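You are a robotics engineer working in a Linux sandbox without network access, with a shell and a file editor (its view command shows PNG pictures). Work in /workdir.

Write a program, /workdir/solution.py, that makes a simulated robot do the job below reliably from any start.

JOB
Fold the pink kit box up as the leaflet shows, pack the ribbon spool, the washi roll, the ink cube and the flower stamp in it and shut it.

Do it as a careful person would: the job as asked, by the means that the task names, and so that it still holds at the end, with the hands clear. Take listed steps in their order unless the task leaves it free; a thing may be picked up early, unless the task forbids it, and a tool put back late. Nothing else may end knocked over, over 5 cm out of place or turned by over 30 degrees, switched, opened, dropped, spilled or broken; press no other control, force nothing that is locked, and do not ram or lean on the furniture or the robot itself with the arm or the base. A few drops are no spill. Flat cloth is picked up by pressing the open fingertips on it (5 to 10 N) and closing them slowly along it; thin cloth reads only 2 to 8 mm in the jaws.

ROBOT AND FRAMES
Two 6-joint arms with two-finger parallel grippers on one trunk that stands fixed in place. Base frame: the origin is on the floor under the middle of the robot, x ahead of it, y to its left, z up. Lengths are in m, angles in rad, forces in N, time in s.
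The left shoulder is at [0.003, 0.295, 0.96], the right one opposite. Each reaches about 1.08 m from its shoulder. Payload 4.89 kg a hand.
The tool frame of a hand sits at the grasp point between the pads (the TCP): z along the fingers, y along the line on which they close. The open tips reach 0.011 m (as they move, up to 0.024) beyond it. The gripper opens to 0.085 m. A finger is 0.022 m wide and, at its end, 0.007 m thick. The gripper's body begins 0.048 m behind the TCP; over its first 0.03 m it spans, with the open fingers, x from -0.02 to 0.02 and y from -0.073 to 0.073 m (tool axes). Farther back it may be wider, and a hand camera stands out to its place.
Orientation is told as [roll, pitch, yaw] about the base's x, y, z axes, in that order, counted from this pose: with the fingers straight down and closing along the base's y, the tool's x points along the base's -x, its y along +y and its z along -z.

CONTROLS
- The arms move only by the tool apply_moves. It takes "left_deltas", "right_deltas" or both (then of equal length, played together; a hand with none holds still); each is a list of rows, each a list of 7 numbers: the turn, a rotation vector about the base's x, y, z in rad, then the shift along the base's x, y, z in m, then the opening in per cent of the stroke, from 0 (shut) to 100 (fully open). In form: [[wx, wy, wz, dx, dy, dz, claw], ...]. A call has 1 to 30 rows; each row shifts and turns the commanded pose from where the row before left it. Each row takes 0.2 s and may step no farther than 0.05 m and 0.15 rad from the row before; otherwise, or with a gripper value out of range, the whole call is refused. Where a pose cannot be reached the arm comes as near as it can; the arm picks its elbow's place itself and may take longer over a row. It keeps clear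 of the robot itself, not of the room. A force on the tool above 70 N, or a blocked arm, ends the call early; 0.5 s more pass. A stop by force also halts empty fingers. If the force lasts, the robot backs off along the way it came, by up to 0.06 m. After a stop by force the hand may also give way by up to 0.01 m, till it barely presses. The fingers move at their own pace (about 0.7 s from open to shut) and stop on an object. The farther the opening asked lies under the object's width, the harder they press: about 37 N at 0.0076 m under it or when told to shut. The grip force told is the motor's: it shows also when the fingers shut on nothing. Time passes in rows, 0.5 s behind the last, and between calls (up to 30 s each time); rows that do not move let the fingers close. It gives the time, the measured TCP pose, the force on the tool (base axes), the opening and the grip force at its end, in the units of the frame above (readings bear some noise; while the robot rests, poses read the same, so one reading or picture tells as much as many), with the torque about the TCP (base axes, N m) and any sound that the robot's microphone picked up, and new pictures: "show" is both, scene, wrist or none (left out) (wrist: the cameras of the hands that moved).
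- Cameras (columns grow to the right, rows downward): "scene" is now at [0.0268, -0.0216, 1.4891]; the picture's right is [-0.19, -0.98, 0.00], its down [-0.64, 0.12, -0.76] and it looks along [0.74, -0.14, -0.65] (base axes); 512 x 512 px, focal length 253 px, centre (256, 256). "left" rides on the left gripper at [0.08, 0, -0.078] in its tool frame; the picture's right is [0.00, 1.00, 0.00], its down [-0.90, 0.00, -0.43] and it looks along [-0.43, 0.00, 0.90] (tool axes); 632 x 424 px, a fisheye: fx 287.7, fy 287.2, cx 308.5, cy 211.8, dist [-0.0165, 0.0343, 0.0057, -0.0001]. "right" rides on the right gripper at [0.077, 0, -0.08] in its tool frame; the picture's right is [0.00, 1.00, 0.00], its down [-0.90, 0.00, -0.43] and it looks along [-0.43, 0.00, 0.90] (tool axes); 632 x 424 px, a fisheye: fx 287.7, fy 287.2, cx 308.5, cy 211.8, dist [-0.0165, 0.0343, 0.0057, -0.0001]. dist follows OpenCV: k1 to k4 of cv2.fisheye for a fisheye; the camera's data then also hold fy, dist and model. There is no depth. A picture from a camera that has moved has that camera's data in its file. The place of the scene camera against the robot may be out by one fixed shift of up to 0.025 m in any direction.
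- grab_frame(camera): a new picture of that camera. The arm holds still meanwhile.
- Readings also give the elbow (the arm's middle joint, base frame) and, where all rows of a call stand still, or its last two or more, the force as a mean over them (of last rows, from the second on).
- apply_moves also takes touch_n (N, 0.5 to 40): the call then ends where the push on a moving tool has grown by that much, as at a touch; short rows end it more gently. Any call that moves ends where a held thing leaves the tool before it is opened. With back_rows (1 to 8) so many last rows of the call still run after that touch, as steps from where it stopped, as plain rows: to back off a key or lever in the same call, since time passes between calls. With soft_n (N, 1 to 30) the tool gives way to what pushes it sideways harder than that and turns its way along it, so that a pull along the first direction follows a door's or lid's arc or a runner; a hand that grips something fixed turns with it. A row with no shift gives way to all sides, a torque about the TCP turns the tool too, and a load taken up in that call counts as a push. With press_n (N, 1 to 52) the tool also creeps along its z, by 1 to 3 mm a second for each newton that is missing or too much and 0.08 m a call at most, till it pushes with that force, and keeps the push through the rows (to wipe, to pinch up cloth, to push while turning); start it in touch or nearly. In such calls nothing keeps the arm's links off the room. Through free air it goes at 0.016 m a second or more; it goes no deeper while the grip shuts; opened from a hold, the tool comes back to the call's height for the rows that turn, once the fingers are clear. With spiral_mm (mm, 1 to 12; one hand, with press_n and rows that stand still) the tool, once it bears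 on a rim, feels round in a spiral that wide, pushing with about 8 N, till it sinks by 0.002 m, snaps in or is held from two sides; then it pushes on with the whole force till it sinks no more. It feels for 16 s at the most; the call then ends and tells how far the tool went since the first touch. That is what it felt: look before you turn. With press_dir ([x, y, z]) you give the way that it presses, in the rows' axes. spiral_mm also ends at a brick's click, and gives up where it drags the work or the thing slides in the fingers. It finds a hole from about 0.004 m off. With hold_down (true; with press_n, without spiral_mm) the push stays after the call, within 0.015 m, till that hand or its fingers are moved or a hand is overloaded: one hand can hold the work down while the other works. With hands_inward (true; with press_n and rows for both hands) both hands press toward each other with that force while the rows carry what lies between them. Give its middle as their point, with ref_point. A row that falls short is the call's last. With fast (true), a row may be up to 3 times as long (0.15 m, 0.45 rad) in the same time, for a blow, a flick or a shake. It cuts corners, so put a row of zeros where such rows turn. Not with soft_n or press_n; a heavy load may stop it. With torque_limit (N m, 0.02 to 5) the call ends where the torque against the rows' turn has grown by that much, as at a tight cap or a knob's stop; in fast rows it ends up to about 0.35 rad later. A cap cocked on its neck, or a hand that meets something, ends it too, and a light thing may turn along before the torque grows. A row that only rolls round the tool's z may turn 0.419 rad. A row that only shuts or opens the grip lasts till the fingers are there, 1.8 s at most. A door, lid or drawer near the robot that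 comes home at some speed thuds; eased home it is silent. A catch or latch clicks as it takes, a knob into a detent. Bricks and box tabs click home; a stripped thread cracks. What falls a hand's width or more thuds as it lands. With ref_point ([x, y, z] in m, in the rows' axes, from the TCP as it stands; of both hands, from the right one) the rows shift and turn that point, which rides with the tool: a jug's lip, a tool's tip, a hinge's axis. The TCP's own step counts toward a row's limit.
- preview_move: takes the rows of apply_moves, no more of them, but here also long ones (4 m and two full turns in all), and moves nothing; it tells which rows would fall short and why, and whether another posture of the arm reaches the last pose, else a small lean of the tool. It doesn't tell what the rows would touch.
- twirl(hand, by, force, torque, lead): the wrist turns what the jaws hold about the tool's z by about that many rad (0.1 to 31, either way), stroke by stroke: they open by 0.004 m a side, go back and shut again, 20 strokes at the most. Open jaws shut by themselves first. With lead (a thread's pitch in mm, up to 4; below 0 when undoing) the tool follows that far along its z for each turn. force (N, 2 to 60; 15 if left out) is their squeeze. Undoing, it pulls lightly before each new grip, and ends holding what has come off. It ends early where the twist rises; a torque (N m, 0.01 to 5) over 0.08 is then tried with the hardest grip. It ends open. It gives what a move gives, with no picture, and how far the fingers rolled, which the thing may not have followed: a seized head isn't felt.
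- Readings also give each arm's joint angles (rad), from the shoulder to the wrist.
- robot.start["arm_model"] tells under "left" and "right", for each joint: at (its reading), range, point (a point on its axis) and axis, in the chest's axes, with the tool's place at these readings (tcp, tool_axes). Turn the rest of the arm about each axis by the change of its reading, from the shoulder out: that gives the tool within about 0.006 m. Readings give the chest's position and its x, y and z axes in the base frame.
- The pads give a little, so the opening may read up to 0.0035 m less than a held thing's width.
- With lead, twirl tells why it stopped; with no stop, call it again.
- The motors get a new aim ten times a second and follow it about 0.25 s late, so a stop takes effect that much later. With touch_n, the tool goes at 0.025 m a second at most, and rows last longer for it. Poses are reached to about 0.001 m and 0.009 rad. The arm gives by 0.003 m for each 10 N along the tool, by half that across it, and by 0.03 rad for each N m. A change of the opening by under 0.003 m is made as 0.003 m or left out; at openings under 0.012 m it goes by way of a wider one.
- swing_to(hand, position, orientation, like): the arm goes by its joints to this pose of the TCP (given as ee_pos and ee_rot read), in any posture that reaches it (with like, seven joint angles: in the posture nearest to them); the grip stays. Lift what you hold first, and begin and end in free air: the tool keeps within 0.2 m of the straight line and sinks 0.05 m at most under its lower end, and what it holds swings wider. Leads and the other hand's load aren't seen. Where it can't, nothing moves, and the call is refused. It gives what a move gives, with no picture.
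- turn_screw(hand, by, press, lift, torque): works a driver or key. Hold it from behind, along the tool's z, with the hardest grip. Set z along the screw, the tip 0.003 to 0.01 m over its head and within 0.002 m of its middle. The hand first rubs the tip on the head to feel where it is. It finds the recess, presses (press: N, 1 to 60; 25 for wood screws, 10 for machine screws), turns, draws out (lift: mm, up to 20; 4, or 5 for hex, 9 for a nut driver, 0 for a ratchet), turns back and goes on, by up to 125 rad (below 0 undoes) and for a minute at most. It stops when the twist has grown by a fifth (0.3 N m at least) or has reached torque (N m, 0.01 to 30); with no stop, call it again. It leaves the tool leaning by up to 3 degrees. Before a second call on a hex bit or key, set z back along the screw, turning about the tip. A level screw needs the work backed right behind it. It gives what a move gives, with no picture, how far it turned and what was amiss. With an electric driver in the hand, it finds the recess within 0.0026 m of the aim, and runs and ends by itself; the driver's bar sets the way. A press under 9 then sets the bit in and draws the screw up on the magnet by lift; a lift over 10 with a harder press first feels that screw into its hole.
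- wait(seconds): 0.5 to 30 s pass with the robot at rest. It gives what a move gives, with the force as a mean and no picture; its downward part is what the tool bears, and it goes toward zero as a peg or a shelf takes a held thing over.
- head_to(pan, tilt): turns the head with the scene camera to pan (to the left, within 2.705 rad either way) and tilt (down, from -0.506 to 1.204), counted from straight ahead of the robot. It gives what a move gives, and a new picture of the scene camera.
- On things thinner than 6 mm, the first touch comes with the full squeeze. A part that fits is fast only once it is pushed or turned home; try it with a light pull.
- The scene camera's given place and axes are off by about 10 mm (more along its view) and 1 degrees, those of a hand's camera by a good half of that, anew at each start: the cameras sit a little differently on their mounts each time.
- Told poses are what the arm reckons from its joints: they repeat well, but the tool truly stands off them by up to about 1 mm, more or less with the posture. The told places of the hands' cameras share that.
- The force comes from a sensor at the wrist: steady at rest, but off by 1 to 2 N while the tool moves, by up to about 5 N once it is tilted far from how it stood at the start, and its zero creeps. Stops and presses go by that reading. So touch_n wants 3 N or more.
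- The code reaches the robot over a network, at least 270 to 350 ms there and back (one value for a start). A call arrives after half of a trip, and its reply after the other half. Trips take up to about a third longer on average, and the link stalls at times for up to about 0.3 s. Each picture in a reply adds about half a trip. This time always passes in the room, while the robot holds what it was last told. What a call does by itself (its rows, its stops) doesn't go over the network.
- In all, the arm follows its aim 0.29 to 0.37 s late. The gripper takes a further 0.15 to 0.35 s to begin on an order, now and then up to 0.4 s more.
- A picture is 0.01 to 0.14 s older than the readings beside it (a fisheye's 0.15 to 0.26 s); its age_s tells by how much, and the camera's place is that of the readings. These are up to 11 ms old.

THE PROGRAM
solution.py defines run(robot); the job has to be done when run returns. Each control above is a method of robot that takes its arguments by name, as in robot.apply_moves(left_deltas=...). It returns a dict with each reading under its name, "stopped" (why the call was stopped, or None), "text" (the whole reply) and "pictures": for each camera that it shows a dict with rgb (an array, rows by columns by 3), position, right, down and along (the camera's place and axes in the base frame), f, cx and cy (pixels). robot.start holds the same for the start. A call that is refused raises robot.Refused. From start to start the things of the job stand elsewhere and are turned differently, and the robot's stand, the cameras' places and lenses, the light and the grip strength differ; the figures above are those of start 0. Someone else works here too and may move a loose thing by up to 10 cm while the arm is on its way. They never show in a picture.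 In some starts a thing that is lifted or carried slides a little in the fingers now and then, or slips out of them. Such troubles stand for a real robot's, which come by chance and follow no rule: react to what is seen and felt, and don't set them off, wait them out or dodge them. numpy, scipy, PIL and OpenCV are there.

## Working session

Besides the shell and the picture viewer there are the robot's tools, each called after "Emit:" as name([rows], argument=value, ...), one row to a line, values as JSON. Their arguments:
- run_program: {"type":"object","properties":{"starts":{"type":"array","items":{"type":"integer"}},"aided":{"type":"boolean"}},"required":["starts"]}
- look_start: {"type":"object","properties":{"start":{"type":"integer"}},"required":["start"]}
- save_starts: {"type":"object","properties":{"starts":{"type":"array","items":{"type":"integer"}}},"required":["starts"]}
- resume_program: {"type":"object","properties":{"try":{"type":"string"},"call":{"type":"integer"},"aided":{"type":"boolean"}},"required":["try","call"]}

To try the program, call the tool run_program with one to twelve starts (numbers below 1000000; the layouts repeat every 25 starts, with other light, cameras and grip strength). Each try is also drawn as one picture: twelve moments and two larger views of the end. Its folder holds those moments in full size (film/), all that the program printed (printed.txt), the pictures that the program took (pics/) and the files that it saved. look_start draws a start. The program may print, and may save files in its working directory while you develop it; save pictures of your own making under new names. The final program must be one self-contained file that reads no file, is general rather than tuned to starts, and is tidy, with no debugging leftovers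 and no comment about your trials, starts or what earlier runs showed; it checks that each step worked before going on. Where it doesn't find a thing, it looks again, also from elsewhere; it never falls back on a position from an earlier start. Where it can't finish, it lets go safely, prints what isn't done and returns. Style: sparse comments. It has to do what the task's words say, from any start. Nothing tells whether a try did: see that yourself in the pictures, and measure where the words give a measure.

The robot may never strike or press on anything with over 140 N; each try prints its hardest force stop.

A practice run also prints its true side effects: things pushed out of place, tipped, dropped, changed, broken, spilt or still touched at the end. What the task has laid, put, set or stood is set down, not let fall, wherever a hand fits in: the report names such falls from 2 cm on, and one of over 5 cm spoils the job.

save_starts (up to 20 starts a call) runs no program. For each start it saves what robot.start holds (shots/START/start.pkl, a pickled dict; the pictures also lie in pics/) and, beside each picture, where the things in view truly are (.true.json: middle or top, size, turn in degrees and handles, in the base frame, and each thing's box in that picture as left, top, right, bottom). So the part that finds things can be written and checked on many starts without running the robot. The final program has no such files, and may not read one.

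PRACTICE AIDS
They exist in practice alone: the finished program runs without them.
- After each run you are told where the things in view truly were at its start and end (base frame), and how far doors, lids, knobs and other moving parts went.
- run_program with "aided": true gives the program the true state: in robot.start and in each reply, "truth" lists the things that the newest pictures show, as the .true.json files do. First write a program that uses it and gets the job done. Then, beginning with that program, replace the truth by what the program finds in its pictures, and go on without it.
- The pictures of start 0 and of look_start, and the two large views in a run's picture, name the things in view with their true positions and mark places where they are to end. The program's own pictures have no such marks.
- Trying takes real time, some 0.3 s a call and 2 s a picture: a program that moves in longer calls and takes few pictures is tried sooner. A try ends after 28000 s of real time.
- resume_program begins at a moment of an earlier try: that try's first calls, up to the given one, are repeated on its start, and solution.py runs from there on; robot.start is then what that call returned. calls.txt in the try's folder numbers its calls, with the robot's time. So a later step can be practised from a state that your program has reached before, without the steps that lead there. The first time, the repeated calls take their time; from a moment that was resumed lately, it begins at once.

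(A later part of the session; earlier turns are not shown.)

```bash
cd /workdir && cat src/10_kin.py src/20_card.py src/25_vision.py
```

```text
import collections
import contextlib
import functools
import itertools
import math
import re

import cv2
import numpy as np
from scipy import ndimage
from scipy.optimize import least_squares
from scipy.spatial.distance import cdist
from scipy.spatial.transform import Rotation

X, Y, Z = np.eye(3)
MM = 0.001
HANDS = ("left", "right")
OTHER = {"left": "right", "right": "left"}
DOWN = np.diag([-1.0, 1.0, -1.0])
rad = np.radians


def unit(v):
    v = np.asarray(v, float)
    return v / np.linalg.norm(v)


def turn(axis, angle):
    return cv2.Rodrigues(np.asarray(axis, float) * angle)[0]


def wrap(angle):
    return (angle + np.pi) % (2 * np.pi) - np.pi


def heading(angle):
    return np.array([math.cos(angle), math.sin(angle), 0.0])


def attitude(yaw, lean=(0.0, 0.0)):
    """Tool axes: fingers down, turned by yaw, then the wrist leant along the vector `lean` (rad)."""
    return turn([-lean[1], lean[0], 0.0], 1.0) @ turn(Z, yaw) @ DOWN


def yaw_and_lean(axes):
    up = -axes[:, 2]
    size = np.hypot(up[0], up[1])
    lean = up[:2] / max(size, 1e-9) * np.arctan2(size, up[2])
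    level = turn([lean[1], -lean[0], 0.0], 1.0) @ axes
    return np.arctan2(-level[0, 1], level[1, 1]), lean


# ---------------------------------------------------------------- arm and hand model

JOINT_LOW = rad([-170, -95, 2, -66, 10, -175])
JOINT_HIGH = rad([170, 112, 164, 273, 170, 175])
SHOULDER = np.array([0.06, 0.42, 0.96])
UPPER_ARM, FOREARM, SIDE_STEP, WRIST_STEP, HAND_LENGTH = 0.425, 0.392, 0.134, 0.1, 0.242
# Balls along the links: first and last share of the link, how many, radius.
LINKS = [(0, 1.15, 4, 0.065), (0, 1, 9, 0.05), (-0.2, 1, 5, 0.045), (-0.25, 1, 5, 0.045)]
LINK_MIX = np.array([np.eye(5)[i] * (1 - s) + np.eye(5)[i + 1] * s
                     for i, (a, b, n, _) in enumerate(LINKS) for s in np.linspace(a, b, n)])
LINK_RADII = np.array([radius for _, _, n, radius in LINKS for _ in range(n)])


def arm_posture(hand, point, axes, stretch=0.0):
    """Joint angles, spare reach and the links' landmarks for a tool pose; None if out of reach by over `stretch`."""
    mirror = np.array([1.0, 1.0 if hand == "left" else -1.0, 1.0])
    tool_x, tool_z = axes[:, 0] * mirror, axes[:, 2] * mirror
    wrist = point * mirror - HAND_LENGTH * tool_z - SHOULDER
    radius = math.hypot(wrist[0], wrist[1])
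    if radius < 0.25:
        return None
    q1 = -math.atan2(wrist[1], wrist[0]) - math.asin(SIDE_STEP / radius)
    ahead, across = heading(-q1), heading(np.pi / 2 - q1)
    pitch = math.atan2(-tool_z @ ahead, -tool_z[2])
    step = ahead * math.cos(pitch) - Z * math.sin(pitch)
    knuckle = wrist - WRIST_STEP * step
    u, v = knuckle @ ahead, knuckle[2]
    spare = UPPER_ARM + FOREARM - math.hypot(u, v)
    if spare <= -stretch:
        return None
    q3 = math.acos(min(max((u * u + v * v - UPPER_ARM**2 - FOREARM**2) / (2 * UPPER_ARM * FOREARM), -1), 1))
    q2 = math.atan2(u, v) - math.atan2(FOREARM * math.sin(q3), UPPER_ARM + FOREARM * math.cos(q3))
    q5 = math.acos(min(max(-tool_z @ across, -1), 1))
    q6 = math.atan2(-axes[:, 1] * mirror @ step * mirror[1], -step @ tool_x)
    elbow = UPPER_ARM * (ahead * math.sin(q2) + Z * math.cos(q2))
    marks = np.array([elbow - 0.19 * across, elbow, knuckle + SIDE_STEP * across, knuckle, wrist])
    return np.array([q1, q2, q3, q2 + q3 - pitch, q5, q6]), spare, (marks + SHOULDER) * mirror


def finger_joint(width):
    y = 37.0 - (85.4 - width) / 2
    return 13.2 + y, np.sqrt(57.5**2 - y * y) - 77.5


def tip_depth(width):
    """How far (mm) the fingertips lie beyond the tool point at this opening (mm)."""
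    return finger_joint(width)[1] + 44.5


@functools.lru_cache(maxsize=None)
def hand_balls(width):
    """The gripper and its camera as balls (centre, radius) in the tool frame."""
    y, z = finger_joint(width)
    shut = 1 - width / 85.0
    crank = np.array([62.0 - 6.5 * shut**2, -87.6 + 23.8 * shut])
    bars = [((width / 2 + 4, z + 40.5), (width / 2 + 4, z + 11), 7, 4, 6),
            ((width / 2 + 8, z + 35), (y + 14, z), 4, 6, 5), ((y + 18, z - 6.5), crank, 6, 7, 5),
            ((y, z), (13.2, -77.5), 12, 7, 5), (crank, (30.6, -83.5), 6, 7, 3)]
    balls = [(sx * x, sy * b, c, r) for a, e, x, r, n in bars for b, c in np.linspace(a, e, n)
             for sx in (-1, 1) for sy in (-1, 1)]
    balls += [(0, 0, -68, 22), (78, 0, -84, 21), (52, 0, -90, 14), (-44, 0, -84, 17)]
    return np.array(balls + [(0, 0, z, 41) for z in np.linspace(-266, -82, 8)]) * MM


def carried(balls, point, axes):
    return np.hstack([balls[:, :3] @ axes.T + point, balls[:, 3:]])


def tool_balls(point, axes, width):
    return carried(hand_balls(round(width)), point, axes)


def body_balls(hand, point, axes, width, stretch=0.0):
    marks = arm_posture(hand, point, axes, stretch)[2]
    return np.vstack([np.hstack([LINK_MIX @ marks, LINK_RADII[:, None]]), tool_balls(point, axes, width)])


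def gap(a, b, beyond=0.03):
    """The least distance between two sets of balls, or `beyond` if it is larger."""
    for _ in range(2):
        low, high = (b[:, :3] - b[:, 3:]).min(0) - beyond, (b[:, :3] + b[:, 3:]).max(0) + beyond
        a, b = b, a[((a[:, :3] + a[:, 3:] > low) & (a[:, :3] - a[:, 3:] < high)).all(1)]
        if not len(b):
            return beyond
    return min(beyond, (cdist(a[:, :3], b[:, :3]) - a[:, 3:] - b[:, 3]).min())


# ---------------------------------------------------------------- the kit box (mm; x to a side, y to the lid)

CARD = 2.8
HALF = CARD / 2
WALL = 48.2


def both(half):
    return half + [(-x, y) for x, y in reversed(half)]


def flipped(side, outline):
    return [(side * x, y) for x, y in outline]


# name: (parent, a point of its crease, the way it lies out from the crease, flat outline)
PANELS = {
    "base": (None, (0, 0), Y, both([(81.6, -66.6), (81.6, 66.6)])),
    "front": ("base", (0, -66.6), -Y, both([(83, -114.9), (83, -66.6)])),
    "top": ("front", (0, -114.9), -Y, both([(78, -121.6), (78, -114.9)])),
    "inner": ("top", (0, -121.6), -Y, both([(77, -169), (77, -121.6)])),
    "back": ("base", (0, 66.6), Y, both([(82.5, 66.6), (82.5, 114.7)])),
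    "lid": ("back", (0, 114.7), Y, both([(77, 114.7), (77, 237.6)])),
    "flap": ("lid", (0, 237.6), Y, both([(73, 237.6), (61, 277.5)])),
}
for _s in (-1, 1):
    PANELS["side", _s] = ("base", (81.6 * _s, 0), X * _s,
                          flipped(_s, [(81.6, -63.4), (129.8, -63.4), (129.8, 63.4), (81.6, 63.4)]))
    PANELS["front ear", _s] = (("side", _s), (0, -63.4), -Y,
                               flipped(_s, [(84, -63.4), (84, -124.5), (116, -124.5), (128, -111), (128, -63.4)]))
    PANELS["back ear", _s] = (("side", _s), (0, 63.4), Y,
                              flipped(_s, [(84, 63.4), (84, 118), (116, 118), (128, 105), (128, 63.4)]))
    PANELS["tab", _s] = ("inner", (0, -169), -Y, flipped(_s, [(27, -169), (28, -172), (61, -172), (62, -169)]))
    PANELS["wing", _s] = ("lid", (77 * _s, 0), X * _s,
                          flipped(_s, [(77, 120), (95, 128), (110, 148), (117, 167), (117, 217), (77, 230)]))


def panel_frames(folds):
    """Rotation and shift that take each panel from the flat blank to its folded place."""
    frames = {"base": (np.eye(3), np.zeros(3))}
    for name, (parent, (x, y), out, _) in list(PANELS.items())[1:]:
        crease = np.array([x, y, HALF])
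        fold = turn(np.cross(out, Z), rad(folds.get(name, 0.0)))
        rotation, shift = frames[parent]
        frames[name] = rotation @ fold, rotation @ (crease - fold @ crease) + shift
    return frames


def panel_grid(outline, pitch=9.0):
    corners = np.array(outline, np.float32)
    low, high = corners.min(0), corners.max(0)
    xs, ys = (np.linspace(a, b, int((b - a) / pitch) + 2) for a, b in zip(low, high))
    return np.array([(x, y, HALF) for x in xs for y in ys
                     if cv2.pointPolygonTest(corners, (float(x), float(y)), True) > -2])


GRIDS = {name: panel_grid(panel[3]) for name, panel in PANELS.items()}


def panel_sides(outline):
    """The outline's sides: first corner, last corner and outward normal of each."""
    first = np.array(outline, float)
    last = np.roll(first, -1, axis=0)
    normals = (last - first)[:, ::-1] * [1, -1] / np.linalg.norm(last - first, axis=1)[:, None]
    return first, last, normals * np.sign(np.sum(normals * (first - first.mean(0)), axis=1))[:, None]


def panel_rim(outline, pitch=5.0):
    return np.array([(*(a + (b - a) * s / length), *normal) for a, b, normal in zip(*panel_sides(outline))
                     for length in [np.linalg.norm(b - a)] for s in np.arange(3, length - 2.5, pitch)])


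SIDES = {name: panel_sides(panel[3]) for name, panel in PANELS.items()}
RIMS = {name: panel_rim(panel[3]) for name, panel in PANELS.items()}


class Box:
    """Where the box stands and how far (degrees) each crease is believed to be folded."""

    def __init__(self, place, yaw, folds=()):
        self.place, self.yaw, self.folds = np.array(place, float), float(yaw), dict(folds)
        self.axes = turn(Z, self.yaw)

    def folded(self, changes):
        return Box(self.place, self.yaw, {**self.folds, **changes})

    def moved(self, place, yaw):
        return Box(place, yaw, self.folds)

    def way(self, step):
        return np.asarray(step, float) @ self.axes.T * MM

    def world(self, points):
        return self.way(points) + self.place

    def local(self, points):
        return (np.asarray(points) - self.place) @ self.axes / MM

    def apart(self, other):
        """By how much (mm) the two places differ at the base's corners."""
        corners = [(x, y, 0) for x, y in PANELS["base"][3]]
        return np.linalg.norm((self.world(corners) - other.world(corners))[:, :2], axis=1).max() / MM

    def put(self, pose):
        """Takes a tool pose from the box's frame to the base frame."""
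        return self.place + self.axes @ pose[0], self.axes @ pose[1], pose[2]

    def points(self):
        return np.vstack([GRIDS[name] @ rotation.T + shift for name, (rotation, shift) in panel_frames(self.folds).items()])

    def balls(self):
        """The panels that stand off the table, as small balls."""
        points = self.points()
        points = np.vstack([points[points[:, 2] > 6], [0, 0, -1000]])
        return np.c_[self.world(points), np.full(len(points), 2 * MM)]

    def hides(self, eye, rays, margin=0.0):
        """Which rays from the eye meet the card."""
        met = np.zeros(len(rays), bool)
        for name, (rotation, shift) in panel_frames(self.folds).items():
            start, ways = (self.local(eye) - shift) @ rotation, rays @ self.axes @ rotation
            for level in (0.0, CARD):
                far = (level - start[2]) / np.where(abs(ways[:, 2]) < 1e-9, 1e-9, ways[:, 2])
                first, _, normals = SIDES[name]
                out = (start[:2] + far[:, None] * ways[:, :2]) @ normals.T - np.sum(first * normals, axis=1)
                met |= (far > 0) & (out.max(1) < margin)
        return met


# ---------------------------------------------------------------- pictures

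PINK, CARD_BLUE = 0.07, 1.055
MOUNT_PLAY = {"scene": [0.02] * 3 + [0.02] * 3, "left": [0.012] * 3 + [0.006] * 3, "right": [0.012] * 3 + [0.006] * 3}


class View:
    """A picture with its camera; `mounts` holds each camera's error of turn and place, `tint` is its blue cast."""

    def __init__(self, name, picture, mounts, tint=1.0):
        self.name, self.picture, self.mounts = name, picture, mounts
        self.told = np.array([picture["right"], picture["down"], picture["along"]], float).T
        self.focal = np.array([picture["f"], picture.get("fy", picture["f"])], float)
        self.centre = np.array([picture["cx"], picture["cy"]], float)
        self.lens = np.array(picture["dist"], float) if picture.get("model") == "fisheye" else None
        rgb = cv2.GaussianBlur(np.asarray(picture["rgb"], np.float32), (0, 0), 0.8)
        glare = np.clip((rgb[..., 0] - 235) / 20, 0, 1)
        self.rgb = rgb * np.float32([tint, 1, 1 / tint])
        red, green, blue = cv2.split(self.rgb)
        self.light, self.magenta = red + green + blue, red - 2 * green + blue
        self.red, self.yellow = (red - green) / (self.light + 45), (green - blue) / (self.light + 45)
        self.pink = np.minimum(self.red - 2 * self.yellow, 2 * self.red)
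        self.pink += 0.6 * glare * np.maximum(self.pink, 0)
        self.card = ((self.pink > PINK) & (self.light > 90)).astype(np.float32)
        self.wood = ((self.pink < -0.02) & (self.red > 0.02) & (self.light > 120)).astype(np.float32)

    @property
    def eye(self):
        return self.picture["position"] + self.told @ self.mounts[self.name][3:]

    @property
    def axes(self):
        return self.told @ turn(self.mounts[self.name][:3], 1.0)

    def project(self, points):
        seen = (np.asarray(points) - self.eye) @ self.axes
        if self.lens is None:
            return self.centre + self.focal * seen[..., :2] / np.maximum(seen[..., 2:], 1e-3)
        size = np.linalg.norm(seen[..., :2], axis=-1, keepdims=True) + 1e-12
        angle = np.arctan2(size, seen[..., 2:])
        bent = angle * np.polyval([*self.lens[::-1], 1.0], np.minimum(angle, 1.5) ** 2)
        return self.centre + self.focal * bent * seen[..., :2] / size

    def rays(self, pixels):
        flat = (np.asarray(pixels, float) - self.centre) / self.focal
        if self.lens is None:
            return np.c_[flat, np.ones(len(flat))] @ self.axes.T
        bent = angle = np.linalg.norm(flat, axis=1) + 1e-12
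        for _ in range(8):
            angle = bent / np.polyval([*self.lens[::-1], 1.0], np.minimum(angle, 1.5) ** 2)
        return np.c_[flat * (np.sin(angle) / bent)[:, None], np.cos(angle)] @ self.axes.T

    def on_level(self, rays, z):
        return self.eye + rays * ((z - self.eye[2]) / np.minimum(rays[:, 2:], -1e-3))

    def read(self, channel, pixels):
        return ndimage.map_coordinates(channel, [pixels[..., 1], pixels[..., 0]], order=1)

    def from_above(self, channel, middle, size, pitch):
        """The channel as it lies on the level of `middle`; rows run along x, columns along y."""
        steps = (np.arange(size) - (size - 1) / 2) * pitch
        grid = np.stack([*np.meshgrid(steps, steps, indexing="ij"), np.zeros((size, size))], axis=-1) + middle
        return cv2.remap(channel, self.project(grid).astype(np.float32), None, cv2.INTER_LINEAR)


def card_tint(view, box):
    """How much bluer than it truly is the flat card looks in the picture."""
    pixels = view.project(box.world(box.points()))
    pixels = pixels[view.read(view.card, pixels) > 0.5]
    ratios = view.read(view.rgb[..., 2], pixels) / view.read(view.rgb[..., 1], pixels)
    return np.median(ratios) / CARD_BLUE if len(pixels) > 50 else 1.0


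def search_box(view, box, yaws, span, pitch=0.005):
    """The best match of the box's outline, at any of the yaws and up to `span` from its believed place."""
    size = 2 * int(0.4 / pitch) + 1
    wide = size + 2 * int(span / pitch)
    card, wood = (view.from_above(channel, box.place, wide, pitch) for channel in (view.card, view.wood))
    frames, best = panel_frames(box.folds), (-np.inf, box)
    for yaw in yaws:
        trial, shape = Box(box.place, yaw), np.zeros((size, size), np.uint8)
        for name, (rotation, shift) in frames.items():
            corners = trial.world([rotation @ [x, y, HALF] + shift for x, y in PANELS[name][3]])
            cells = (view.on_level(corners - view.eye, box.place[2]) - box.place)[:, 1::-1] / pitch + size // 2
            cv2.fillConvexPoly(shape, np.round(np.clip(cells, -999, 999) * 16).astype(np.int32), 1, shift=4)
        border = cv2.dilate(shape, np.ones((9, 9), np.uint8)) - shape
        match = (cv2.matchTemplate(card - 2 * wood, shape.astype(np.float32), cv2.TM_CCORR)
                 - 1.5 * cv2.matchTemplate(card, border.astype(np.float32), cv2.TM_CCORR)) * pitch**2
        if match.max() > best[0]:
            step = (np.array(np.unravel_index(match.argmax(), match.shape)) - len(match) // 2) * pitch
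            best = (match.max(), Box(box.place + [*step, 0], yaw, box.folds))
    return best


def outline(view, box):
    """The places where the card should border on something else: panel, point on it, pixel, outward normal."""
    names, points, placed = [], [], []
    for name, (rotation, shift) in panel_frames(box.folds).items():
        rim = RIMS[name]
        face = np.full(len(rim), CARD if (box.local(view.eye) - shift) @ rotation[:, 2] > HALF else 0.0)
        names += [name] * len(rim)
        points.append(np.c_[rim[:, :2], face])
        placed.append([np.c_[rim[:, :2] + step, face] @ rotation.T + shift
                       for step in (0, rim[:, 2:], rim[:, :1:-1] * [1, -1])])
    pixels, outward, onward = view.project(box.world(np.concatenate(placed, axis=1)))
    normals = (onward - pixels)[:, ::-1] * [1, -1]
    normals *= (np.sign(np.sum(normals * (outward - pixels), axis=1)) / (np.linalg.norm(normals, axis=1) + 1e-9))[:, None]
    height, width = view.light.shape
    keep = np.flatnonzero((pixels > 10).all(1) & (pixels < [width - 10, height - 10]).all(1)
                          & (np.linalg.norm(pixels - view.centre, axis=1) < 300))
    for step in (3, 8):
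        keep = keep[~box.hides(view.eye, view.rays(pixels[keep] + step * normals[keep]))]
    return [names[i] for i in keep], np.vstack(points)[keep], pixels[keep], normals[keep]


def edges(view, box, reach):
    """Like outline, but with the pixels moved to the nearest edge of the pink; those without one are left out."""
    names, points, pixels, normals = outline(view, box)
    steps = np.arange(-reach - 6, reach + 6.1, 0.5)
    lines = pixels[:, None] + steps[:, None] * normals[:, None]
    magenta, pink, light = (view.read(channel, lines) for channel in (view.magenta, view.pink, view.light))
    at = np.arange(12, len(steps) - 12)
    fall = magenta[:, :-4] - magenta[:, 4:]
    before, here, after = fall[:, at - 3], fall[:, at - 2], fall[:, at - 1]
    good = ((here >= before) & (here > after) & (pink[:, at - 6] > PINK) & (pink[:, at + 7] < PINK)
            & (here > 0.25 * magenta[:, at - 6]) & (light[:, at + 12] > 0.45 * light[:, at - 6]))
    offsets = steps[at] + 0.25 * (before - after) / np.minimum(before - 2 * here + after, -1e-6)
    keep = np.flatnonzero(good.any(1))
    offset = offsets[keep, np.where(good, abs(offsets), 1e9)[keep].argmin(1)]
    return [names[i] for i in keep], points[keep], pixels[keep] + offset[:, None] * normals[keep], normals[keep]


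def fit_box(views, box, reaches=(14, 6, 3), shift=0.05, level=1e-5, calibrate=False):
    """Fits folds, place (within `shift`), level (within `level`) and, if asked, the mounts. Also gives the doubt in mm."""
    creases = [name for name, angle in box.folds.items() if angle]
    cameras = sorted({view.name for view in views}) if calibrate else []
    mounts = views[0].mounts
    prior = np.r_[box.place, box.yaw, [box.folds[name] for name in creases], np.zeros(6 * len(cameras))]
    play = np.r_[shift, shift, level, 6 * shift, [3.0] * len(creases), np.ravel([MOUNT_PLAY[name] for name in cameras])]
    guess = np.r_[np.zeros(4 + len(creases)), np.ravel([mounts[name] / MOUNT_PLAY[name] for name in cameras])]

    def unpack(guess):
        values = prior + play * guess
        mounts.update(zip(cameras, values[4 + len(creases):].reshape(-1, 6)))
        return Box(values[:3], values[3], zip(creases, values[4:]))

    def misfit(guess, found):
        trial = unpack(guess)
        frames = panel_frames(trial.folds)
        rotations, shifts = (np.array(part) for part in zip(*frames.values()))
        errors = []
        for view, (panels, points, pixels, normals) in zip(views, found):
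            placed = np.einsum("nij,nj->ni", rotations[panels], points) + shifts[panels]
            errors.append(np.sum((view.project(trial.world(placed)) - pixels) * normals, axis=1))
        return np.concatenate(errors)

    for reach in reaches:
        found = [edges(view, unpack(guess), reach) for view in views]
        found = [(np.array([list(PANELS).index(name) for name in names], int), *rest) for names, *rest in found]
        for _ in range(4):
            errors = misfit(guess, found)
            slopes = np.array([misfit(guess + step, found) - errors for step in 1e-3 * np.eye(len(guess))]).T / 1e-3
            weights = 0.15 / (1 + (errors / (0.3 * reach)) ** 2)
            spread = np.linalg.inv(slopes.T * weights @ slopes + np.eye(len(guess)))
            guess = guess - spread @ (slopes.T * weights @ errors + guess)
    sigma = np.sqrt(np.diag(spread)) * play
    FIT.update(n=len(errors), rms=np.sqrt(np.mean(errors**2)) if len(errors) else 9, sigma=sigma)
    return unpack(guess), math.hypot(sigma[0], sigma[1], 0.1 * sigma[3]) / MM


def discord(view, box):
    """The share of the expected outline that has bare table inside it or card outside it."""
    _, _, pixels, normals = outline(view, box)
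    step = max(3.0, 0.004 * view.focal[0] / np.linalg.norm(view.eye - box.place))
    inside, outside = pixels - step * normals, pixels + step * normals
    covered = box.hides(view.eye, view.rays(inside))
    wrong = (covered & (view.read(view.wood, inside) > 0.5)) | (view.read(view.card, outside) > 0.5)
    right = (view.read(view.card, inside) > 0.5) & (view.read(view.wood, outside) > 0.5)
    FIT.update(wrong=wrong.sum(), right=right.sum())
    return wrong.sum() / (wrong.sum() + right.sum() + 15)


def likeliest_folds(view, box, choices):
    """Of several sets of folds, the one that fits the picture best; the first wins a tie."""
    trials = [box.folded(choice) for choice in choices]
    points = np.unique(np.vstack([trial.points() for trial in trials]).round(), axis=0)
    rays = box.world(points) - view.eye
    pixels = view.project(box.world(points))
    card, wood = view.read(view.card, pixels) > 0.5, view.read(view.wood, pixels) > 0.5
    faults = np.array([(wood & trial.hides(view.eye, rays, -2)).sum() + (card & ~trial.hides(view.eye, rays, 2)).sum()
                       for trial in trials])
    FIT.update(faults=faults)
    return choices[np.flatnonzero(faults <= 1.1 * faults.min() + 6)[0]]
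```

```bash
cd /workdir && cat src/27_table.py src/28_goods.py src/30_motion.py
```

```text
# ---------------------------------------------------------------- the table

CELL, CELLS = 0.005, 281
CLUTTER = 0.045  # height allowed for whatever lies on the table


class Table:
    """The bare part of the table top, its front edge, and the limits behind it and at its right end."""

    def __init__(self, views, box):
        self.middle = box.place.copy()
        steps = (np.arange(CELLS) - CELLS // 2) * CELL
        cells = np.stack([*np.meshgrid(steps, steps, indexing="ij"), np.zeros((CELLS, CELLS))], axis=-1) + self.middle
        blank = box.hides(box.place + 100 * Z, (cells - box.place - 100 * Z).reshape(-1, 3), 4).reshape(CELLS, CELLS)
        around = ndimage.binary_dilation(blank, iterations=10) & ~blank
        seen, alike, woody = np.zeros((3, CELLS, CELLS))
        for view in views:
            pink, red, light, wood = (view.from_above(channel, self.middle, CELLS, CELL)
                                      for channel in (view.pink, view.red, view.light, view.wood))
            sample = around & (wood > 0.5)
            if sample.sum() > 100:
                weight = (light > 0.3 * np.median(light[sample])) / np.linalg.norm(cells - view.eye, axis=-1) ** 2
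                seen += weight
                alike += weight * (red > 0.02) * (abs(pink - np.median(pink[sample])) < 0.022)
                woody += weight * (red > 0.02) * (pink < 0.55 * np.median(pink[sample]))
        top = self.patch(blank | (alike > 0.55 * seen))
        self.inward, self.front = self.front_edge(cells[top & ~ndimage.binary_erosion(top)])
        self.along = np.cross(Z, self.inward)
        depth, along = self.depth(cells), cells @ self.along
        top = self.patch((blank | (woody > 0.5 * seen)) & (depth > 0))
        strips = np.round(along[top] / 0.02).astype(int)
        self.back = np.median(ndimage.maximum(depth[top], strips - strips.min(), np.unique(strips - strips.min())))
        self.end = np.percentile(along[top], 0.2)
        self.free = ndimage.distance_transform_edt(top | (depth < 0.02)) * CELL - CELL / 2
        FIT.update(top=top, share=woody / (seen + 1e-6))

    @staticmethod
    def patch(mask):
        labels, _ = ndimage.label(ndimage.binary_opening(ndimage.binary_closing(mask, iterations=2), iterations=2))
        return labels == labels[CELLS // 2, CELLS // 2]

    def front_edge(self, border):
        """The line on the robot's side that most of the border follows: its inward normal and offset."""
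        bearing, best = math.atan2(self.middle[1], self.middle[0]), (0, None)
        for normal in map(heading, bearing + rad(np.arange(-60, 60, 0.5))):
            offsets = border @ normal
            counts, bins = np.histogram(offsets, self.middle @ normal + np.arange(-0.33, 0, CELL))
            counts = np.convolve(counts, np.ones(3), "same")
            if counts.max() > best[0]:
                best = (counts.max(), border[abs(offsets - bins[counts.argmax()] - CELL / 2) < 2 * CELL])
        centre = best[1].mean(0)
        normal = np.r_[np.linalg.svd((best[1] - centre)[:, :2], full_matrices=False)[2][1], 0.0]
        normal *= np.sign(normal @ self.middle)
        return normal, centre @ normal

    def depth(self, points):
        return points @ self.inward - self.front

    def spans(self, points):
        return (self.depth(points) > 0) & (self.depth(points) < self.back) & (points @ self.along > self.end)

    def distance(self, points):
        """How far the points lie, seen from above, from the nearest thing on the table."""
        return ndimage.map_coordinates(self.free, (points - self.middle)[:, :2].T / CELL + CELLS // 2, order=1, mode="nearest")

    def room_to_walls(self, balls):
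        centres, radii = balls[:, :3], balls[:, 3]
        return (np.minimum(self.back - self.depth(centres), centres @ self.along - self.end) - radii).min()

    def room(self, balls):
        above = np.maximum(balls[:, 2] - self.middle[2] - CLUTTER, 0)
        return min((np.hypot(self.distance(balls[:, :3]), above) - balls[:, 3]).min(), self.room_to_walls(balls))


# ---------------------------------------------------------------- the goods (mm)

# `mark` gives the radii of the colour on top, `least` the match that counts as seen, `slot` the place in the box.
Good = collections.namedtuple("Good", "name length width height round mark least colour slot")
GOODS = [
    Good("ribbon spool", 42, 42, 20, True, (0, 14.5), 0.45, lambda r, y: (y > 0.11) & (y - r > 0.09), (-25, -22)),
    Good("washi roll", 42, 42, 16, True, (15.5, 21), 0.4, lambda r, y: (r < -0.06) & (r + y < -0.065), (-25, 26)),
    Good("ink cube", 34, 34, 20, False, (0, 19), 0.25, lambda r, y: (y < -0.025) & (r + 2 * y < 0) & (r > 0), (28, -23)),
    Good("flower stamp", 42, 30, 20, False, (0, 10.5), 0.55, lambda r, y: (r > 0.2) & (r + y > 0.17), (28, 24)),
]
TRAY_FLOOR = 0.004


def spot_good(view, good, near, span, allowed=None):
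    """How well the good's colour mark is matched within `span` of the point `near` on its top, and where."""
    pitch = max(MM, span / 200)
    size, half = 2 * int((span + 0.03) / pitch) + 1, int(0.03 / pitch)
    mask = view.from_above(good.colour(view.red, view.yellow).astype(np.float32), near, size, pitch)
    radius = np.hypot(*np.mgrid[-half:half + 1, -half:half + 1]) * pitch / MM
    inner, outer = good.mark
    mark, border = (radius >= inner) & (radius <= outer), (radius < inner - 2) | (abs(radius - outer - 5) < 3)
    match = cv2.matchTemplate(mask, np.float32(mark / mark.sum() - border / border.sum()), cv2.TM_CCORR)
    places = near + np.c_[(np.indices(match.shape).reshape(2, -1).T - len(match) // 2) * pitch, np.zeros(match.size)]
    scores = match.ravel() * (allowed(places) if allowed else 1)
    close = (scores >= 0.95 * scores.max()) & (np.linalg.norm(places - places[scores.argmax()], axis=1) < 0.01)
    return scores.max(), places[close].mean(0)


def square_up(view, good, top):
    """The middle and yaw at which the outline of the good's top lies best on edges of the picture."""
    a, b = good.length / 2, good.width / 2
    rim = panel_rim([(-a, -b), (a, -b), (a, b), (-a, b)], 2.0)
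    across = np.c_[rim[:, :2] + np.multiply.outer([-1.0, 1.0], rim[:, 2:]), np.zeros((2, len(rim), 1))]
    channels = (view.red, view.yellow, 0.15 * np.log(view.light + 45))

    def contrast(trials):
        pixels = view.project(np.array([Box(*trial).world(across) for trial in trials]))
        return np.sqrt(np.linalg.norm([np.diff(view.read(c, pixels), axis=1)[:, 0] for c in channels], axis=0)).mean(1)

    shifts = [np.array([x, y, 0]) * MM for x in range(-4, 5) for y in range(-4, 5)]
    trials = [(top + shift, yaw) for shift in shifts for yaw in rad(range(0, 180, 2))]
    return trials[contrast(trials).argmax()]

# ---------------------------------------------------------------- moving the hands

NOTHING = np.zeros((0, 4))


class Failed(Exception):
    """The job cannot go on."""


class Setback(Exception):
    """A step has to be broken off and begun again."""


def between(a, b, share):
    spin = Rotation.from_matrix(b[1] @ a[1].T).as_rotvec()
    return a[0] + share * (b[0] - a[0]), turn(spin, share) @ a[1], b[2]


def angle_between(a, b):
    return math.acos(min(max((np.sum(a[1] * b[1]) - 1) / 2, -1), 1))


def shifted(pose, step, width=None):
    return pose[0] + step, pose[1], pose[2] if width is None else width


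def backed(pose, distance, width=None):
    return shifted(pose, -distance * pose[1][:, 2], width)


def shoulder(hand):
    return SHOULDER * [1, 1 if hand == "left" else -1, 1]


def towards_arm(hand, point):
    return unit((shoulder(hand) - point) * [1, 1, 0])


def ease(hand, pose):
    """Room left to the arm's limits, scaled like a clearance in m; negative when out of reach."""
    posture = arm_posture(hand, pose[0], pose[1])
    if posture is None:
        return -1.0
    joints, spare, _ = posture
    return min(1.5 * (spare - 0.003), 0.15 * min((joints - JOINT_LOW).min(), (JOINT_HIGH - joints).min()) - 0.006)


def path_ease(hand, poses, least=0.0):
    """The least ease along the poses; -1 if it falls below `least` or the wrist would have to unwind."""
    worst = 0.02
    for pose in poses:
        worst = min(worst, ease(hand, pose))
        if worst < least:
            return -1.0
    rolls = [arm_posture(hand, *pose[:2])[0][5] for pose in poses]
    return worst if np.all(np.abs(np.diff(rolls)) < np.pi) else -1.0


class Arms:
    def __init__(self, robot):
        self.robot = robot
        self.state = dict(robot.start)
        self.aim = {hand: self.measured(hand) for hand in HANDS}
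        self.load = {hand: NOTHING for hand in HANDS}
        self.clicks = 0

    def call(self, name, **arguments):
        reply = getattr(self.robot, name)(**arguments)
        self.state.update(reply)
        self.clicks += "".join(re.findall("heard:.*", reply["text"])).count("click")
        return reply

    def measured(self, hand):
        axes = Rotation.from_euler("xyz", self.state[hand + "_ee_rot"]).as_matrix() @ DOWN
        return np.array(self.state[hand + "_ee_pos"]), axes, min(self.opening(hand), 85.0)

    def opening(self, hand):
        return self.state[hand + "_gripper_width"] / MM

    def force(self, hand):
        return np.array(self.state[hand + "_wrist_force"])

    def holds(self, hand):
        return self.state[hand + "_finger_force"] > 8 and self.opening(hand) > self.aim[hand][2] + 0.5

    def balls(self, hand):
        return body_balls(hand, *self.aim[hand], np.inf)

    def steps(self, hand, way, pace):
        """Cuts a list of poses into steps of at most `pace` mm."""
        poses = []
        for a, b in zip([self.aim[hand]] + list(way), way):
            count = int(np.ceil(max(np.linalg.norm(b[0] - a[0]) / MM / pace, angle_between(a, b) / 0.13, 1e-3)))
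            poses += [between(a, b, (i + 1) / count) for i in range(count)]
        return poses

    def rows(self, hand, poses):
        return [[*Rotation.from_matrix(b[1] @ a[1].T).as_rotvec().tolist(), *(b[0] - a[0]).tolist(),
                 float(np.clip(b[2] / 0.85, 0, 100))] for a, b in zip([self.aim[hand]] + poses, poses)]

    def move(self, hand, way, pace=45.0, show="none", carrying=False, **options):
        """Runs one hand through the poses; gives the reason if it was stopped on the way."""
        poses = self.steps(hand, way, pace)
        while poses:
            batch, poses = poses[:30], poses[30:]
            stopped = self.call("apply_moves", **{hand + "_deltas": self.rows(hand, batch)},
                                show="none" if poses else show, **options)["stopped"]
            self.aim[hand] = batch[-1]
            if stopped or "press_n" in options:
                self.aim[hand] = self.measured(hand)[:2] + (batch[-1][2],)
            if stopped and "left the tool" in stopped and not (carrying or len(self.load[hand])):
                row = int(re.search(r"row (\d+)", stopped).group(1))
                poses = self.steps(hand, batch[min(row, len(batch) - 1):] + poses, pace)
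            elif stopped:
                return stopped

    def move_both(self, goals):
        stopped = self.call("apply_moves", show="none",
                            **{hand + "_deltas": self.rows(hand, [goal]) for hand, goal in goals.items()})["stopped"]
        for hand, goal in goals.items():
            self.aim[hand] = self.measured(hand)[:2] + (goal[2],) if stopped else goal
        return stopped

    def route(self, hand, goal, clearance, floor, margin):
        """A way through free air: out of the present pose, across, and into the goal."""
        start, other = self.aim[hand], self.balls(OTHER[hand])
        if gap(body_balls(hand, *goal), other) < margin:
            return None
        (yaw0, lean0), (yaw1, lean1) = yaw_and_lean(start[1]), yaw_and_lean(goal[1])
        roll = arm_posture(hand, *goal[:2])[0][5] - arm_posture(hand, *start[:2], np.inf)[0][5]
        roll *= 1 if hand == "left" else -1
        spin = roll + wrap(yaw1 - yaw0 - roll)

        def room(pose):
            balls = np.vstack([body_balls(hand, *pose, np.inf), carried(self.load[hand], *pose[:2])])
            return min(gap(balls, other) - margin, clearance(balls))

        tight = [(pose, min(room(pose), 0.012) - 0.003) for pose in (start, goal)]

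        def slack(pose):
            if ease(hand, pose) < -0.002:
                return -1.0
            return room(pose) - min(near + 0.15 * np.linalg.norm(pose[0] - end[0]) for end, near in tight + [(pose, 0.012)])

        inward, aside = towards_arm(hand, (start[0] + goal[0]) / 2), Y * np.sign(shoulder(hand)[1])
        bows = (0 * inward, 0.08 * inward, 0.18 * inward, 0.1 * aside)
        best, best_slack = None, -0.01
        for bow, height, axial in itertools.product(bows, (0.06, 0.085, 0.12, 0.18, 0.25), (False, True)):
            ends = []
            for point, axes, _ in (start, goal):
                up = -axes[:, 2] if axial else Z
                ends.append(point + up * max(floor + height - point[2], 0) / max(up[2], 0.5))
            count = int(max(np.linalg.norm(ends[1] - ends[0]) + 2 * np.linalg.norm(bow), 0.01) / 0.04 + 1)
            count = max(count, int(np.hypot(spin, np.linalg.norm(lean1 - lean0)) / 0.125) + 1)
            way = [(ends[0] + s * (ends[1] - ends[0]) + bow * np.sin(np.pi * s),
                    attitude(yaw0 + s * spin, lean0 + s * (lean1 - lean0)), goal[2] if s else start[2])
                   for s in np.linspace(0, 1, count + 1)] + [goal]
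            probes = [between(start, way[0], s) for s in (0.25, 0.5, 0.75)] + way[:-1]
            probes += [between(way[-2], goal, s) for s in (0.25, 0.5, 0.75)]
            least = 1.0
            for pose in probes:
                least = min(least, slack(pose))
                if least <= best_slack:
                    break
            if least >= 0:
                return way
            if least > best_slack:
                best, best_slack = way, least
        return best
```

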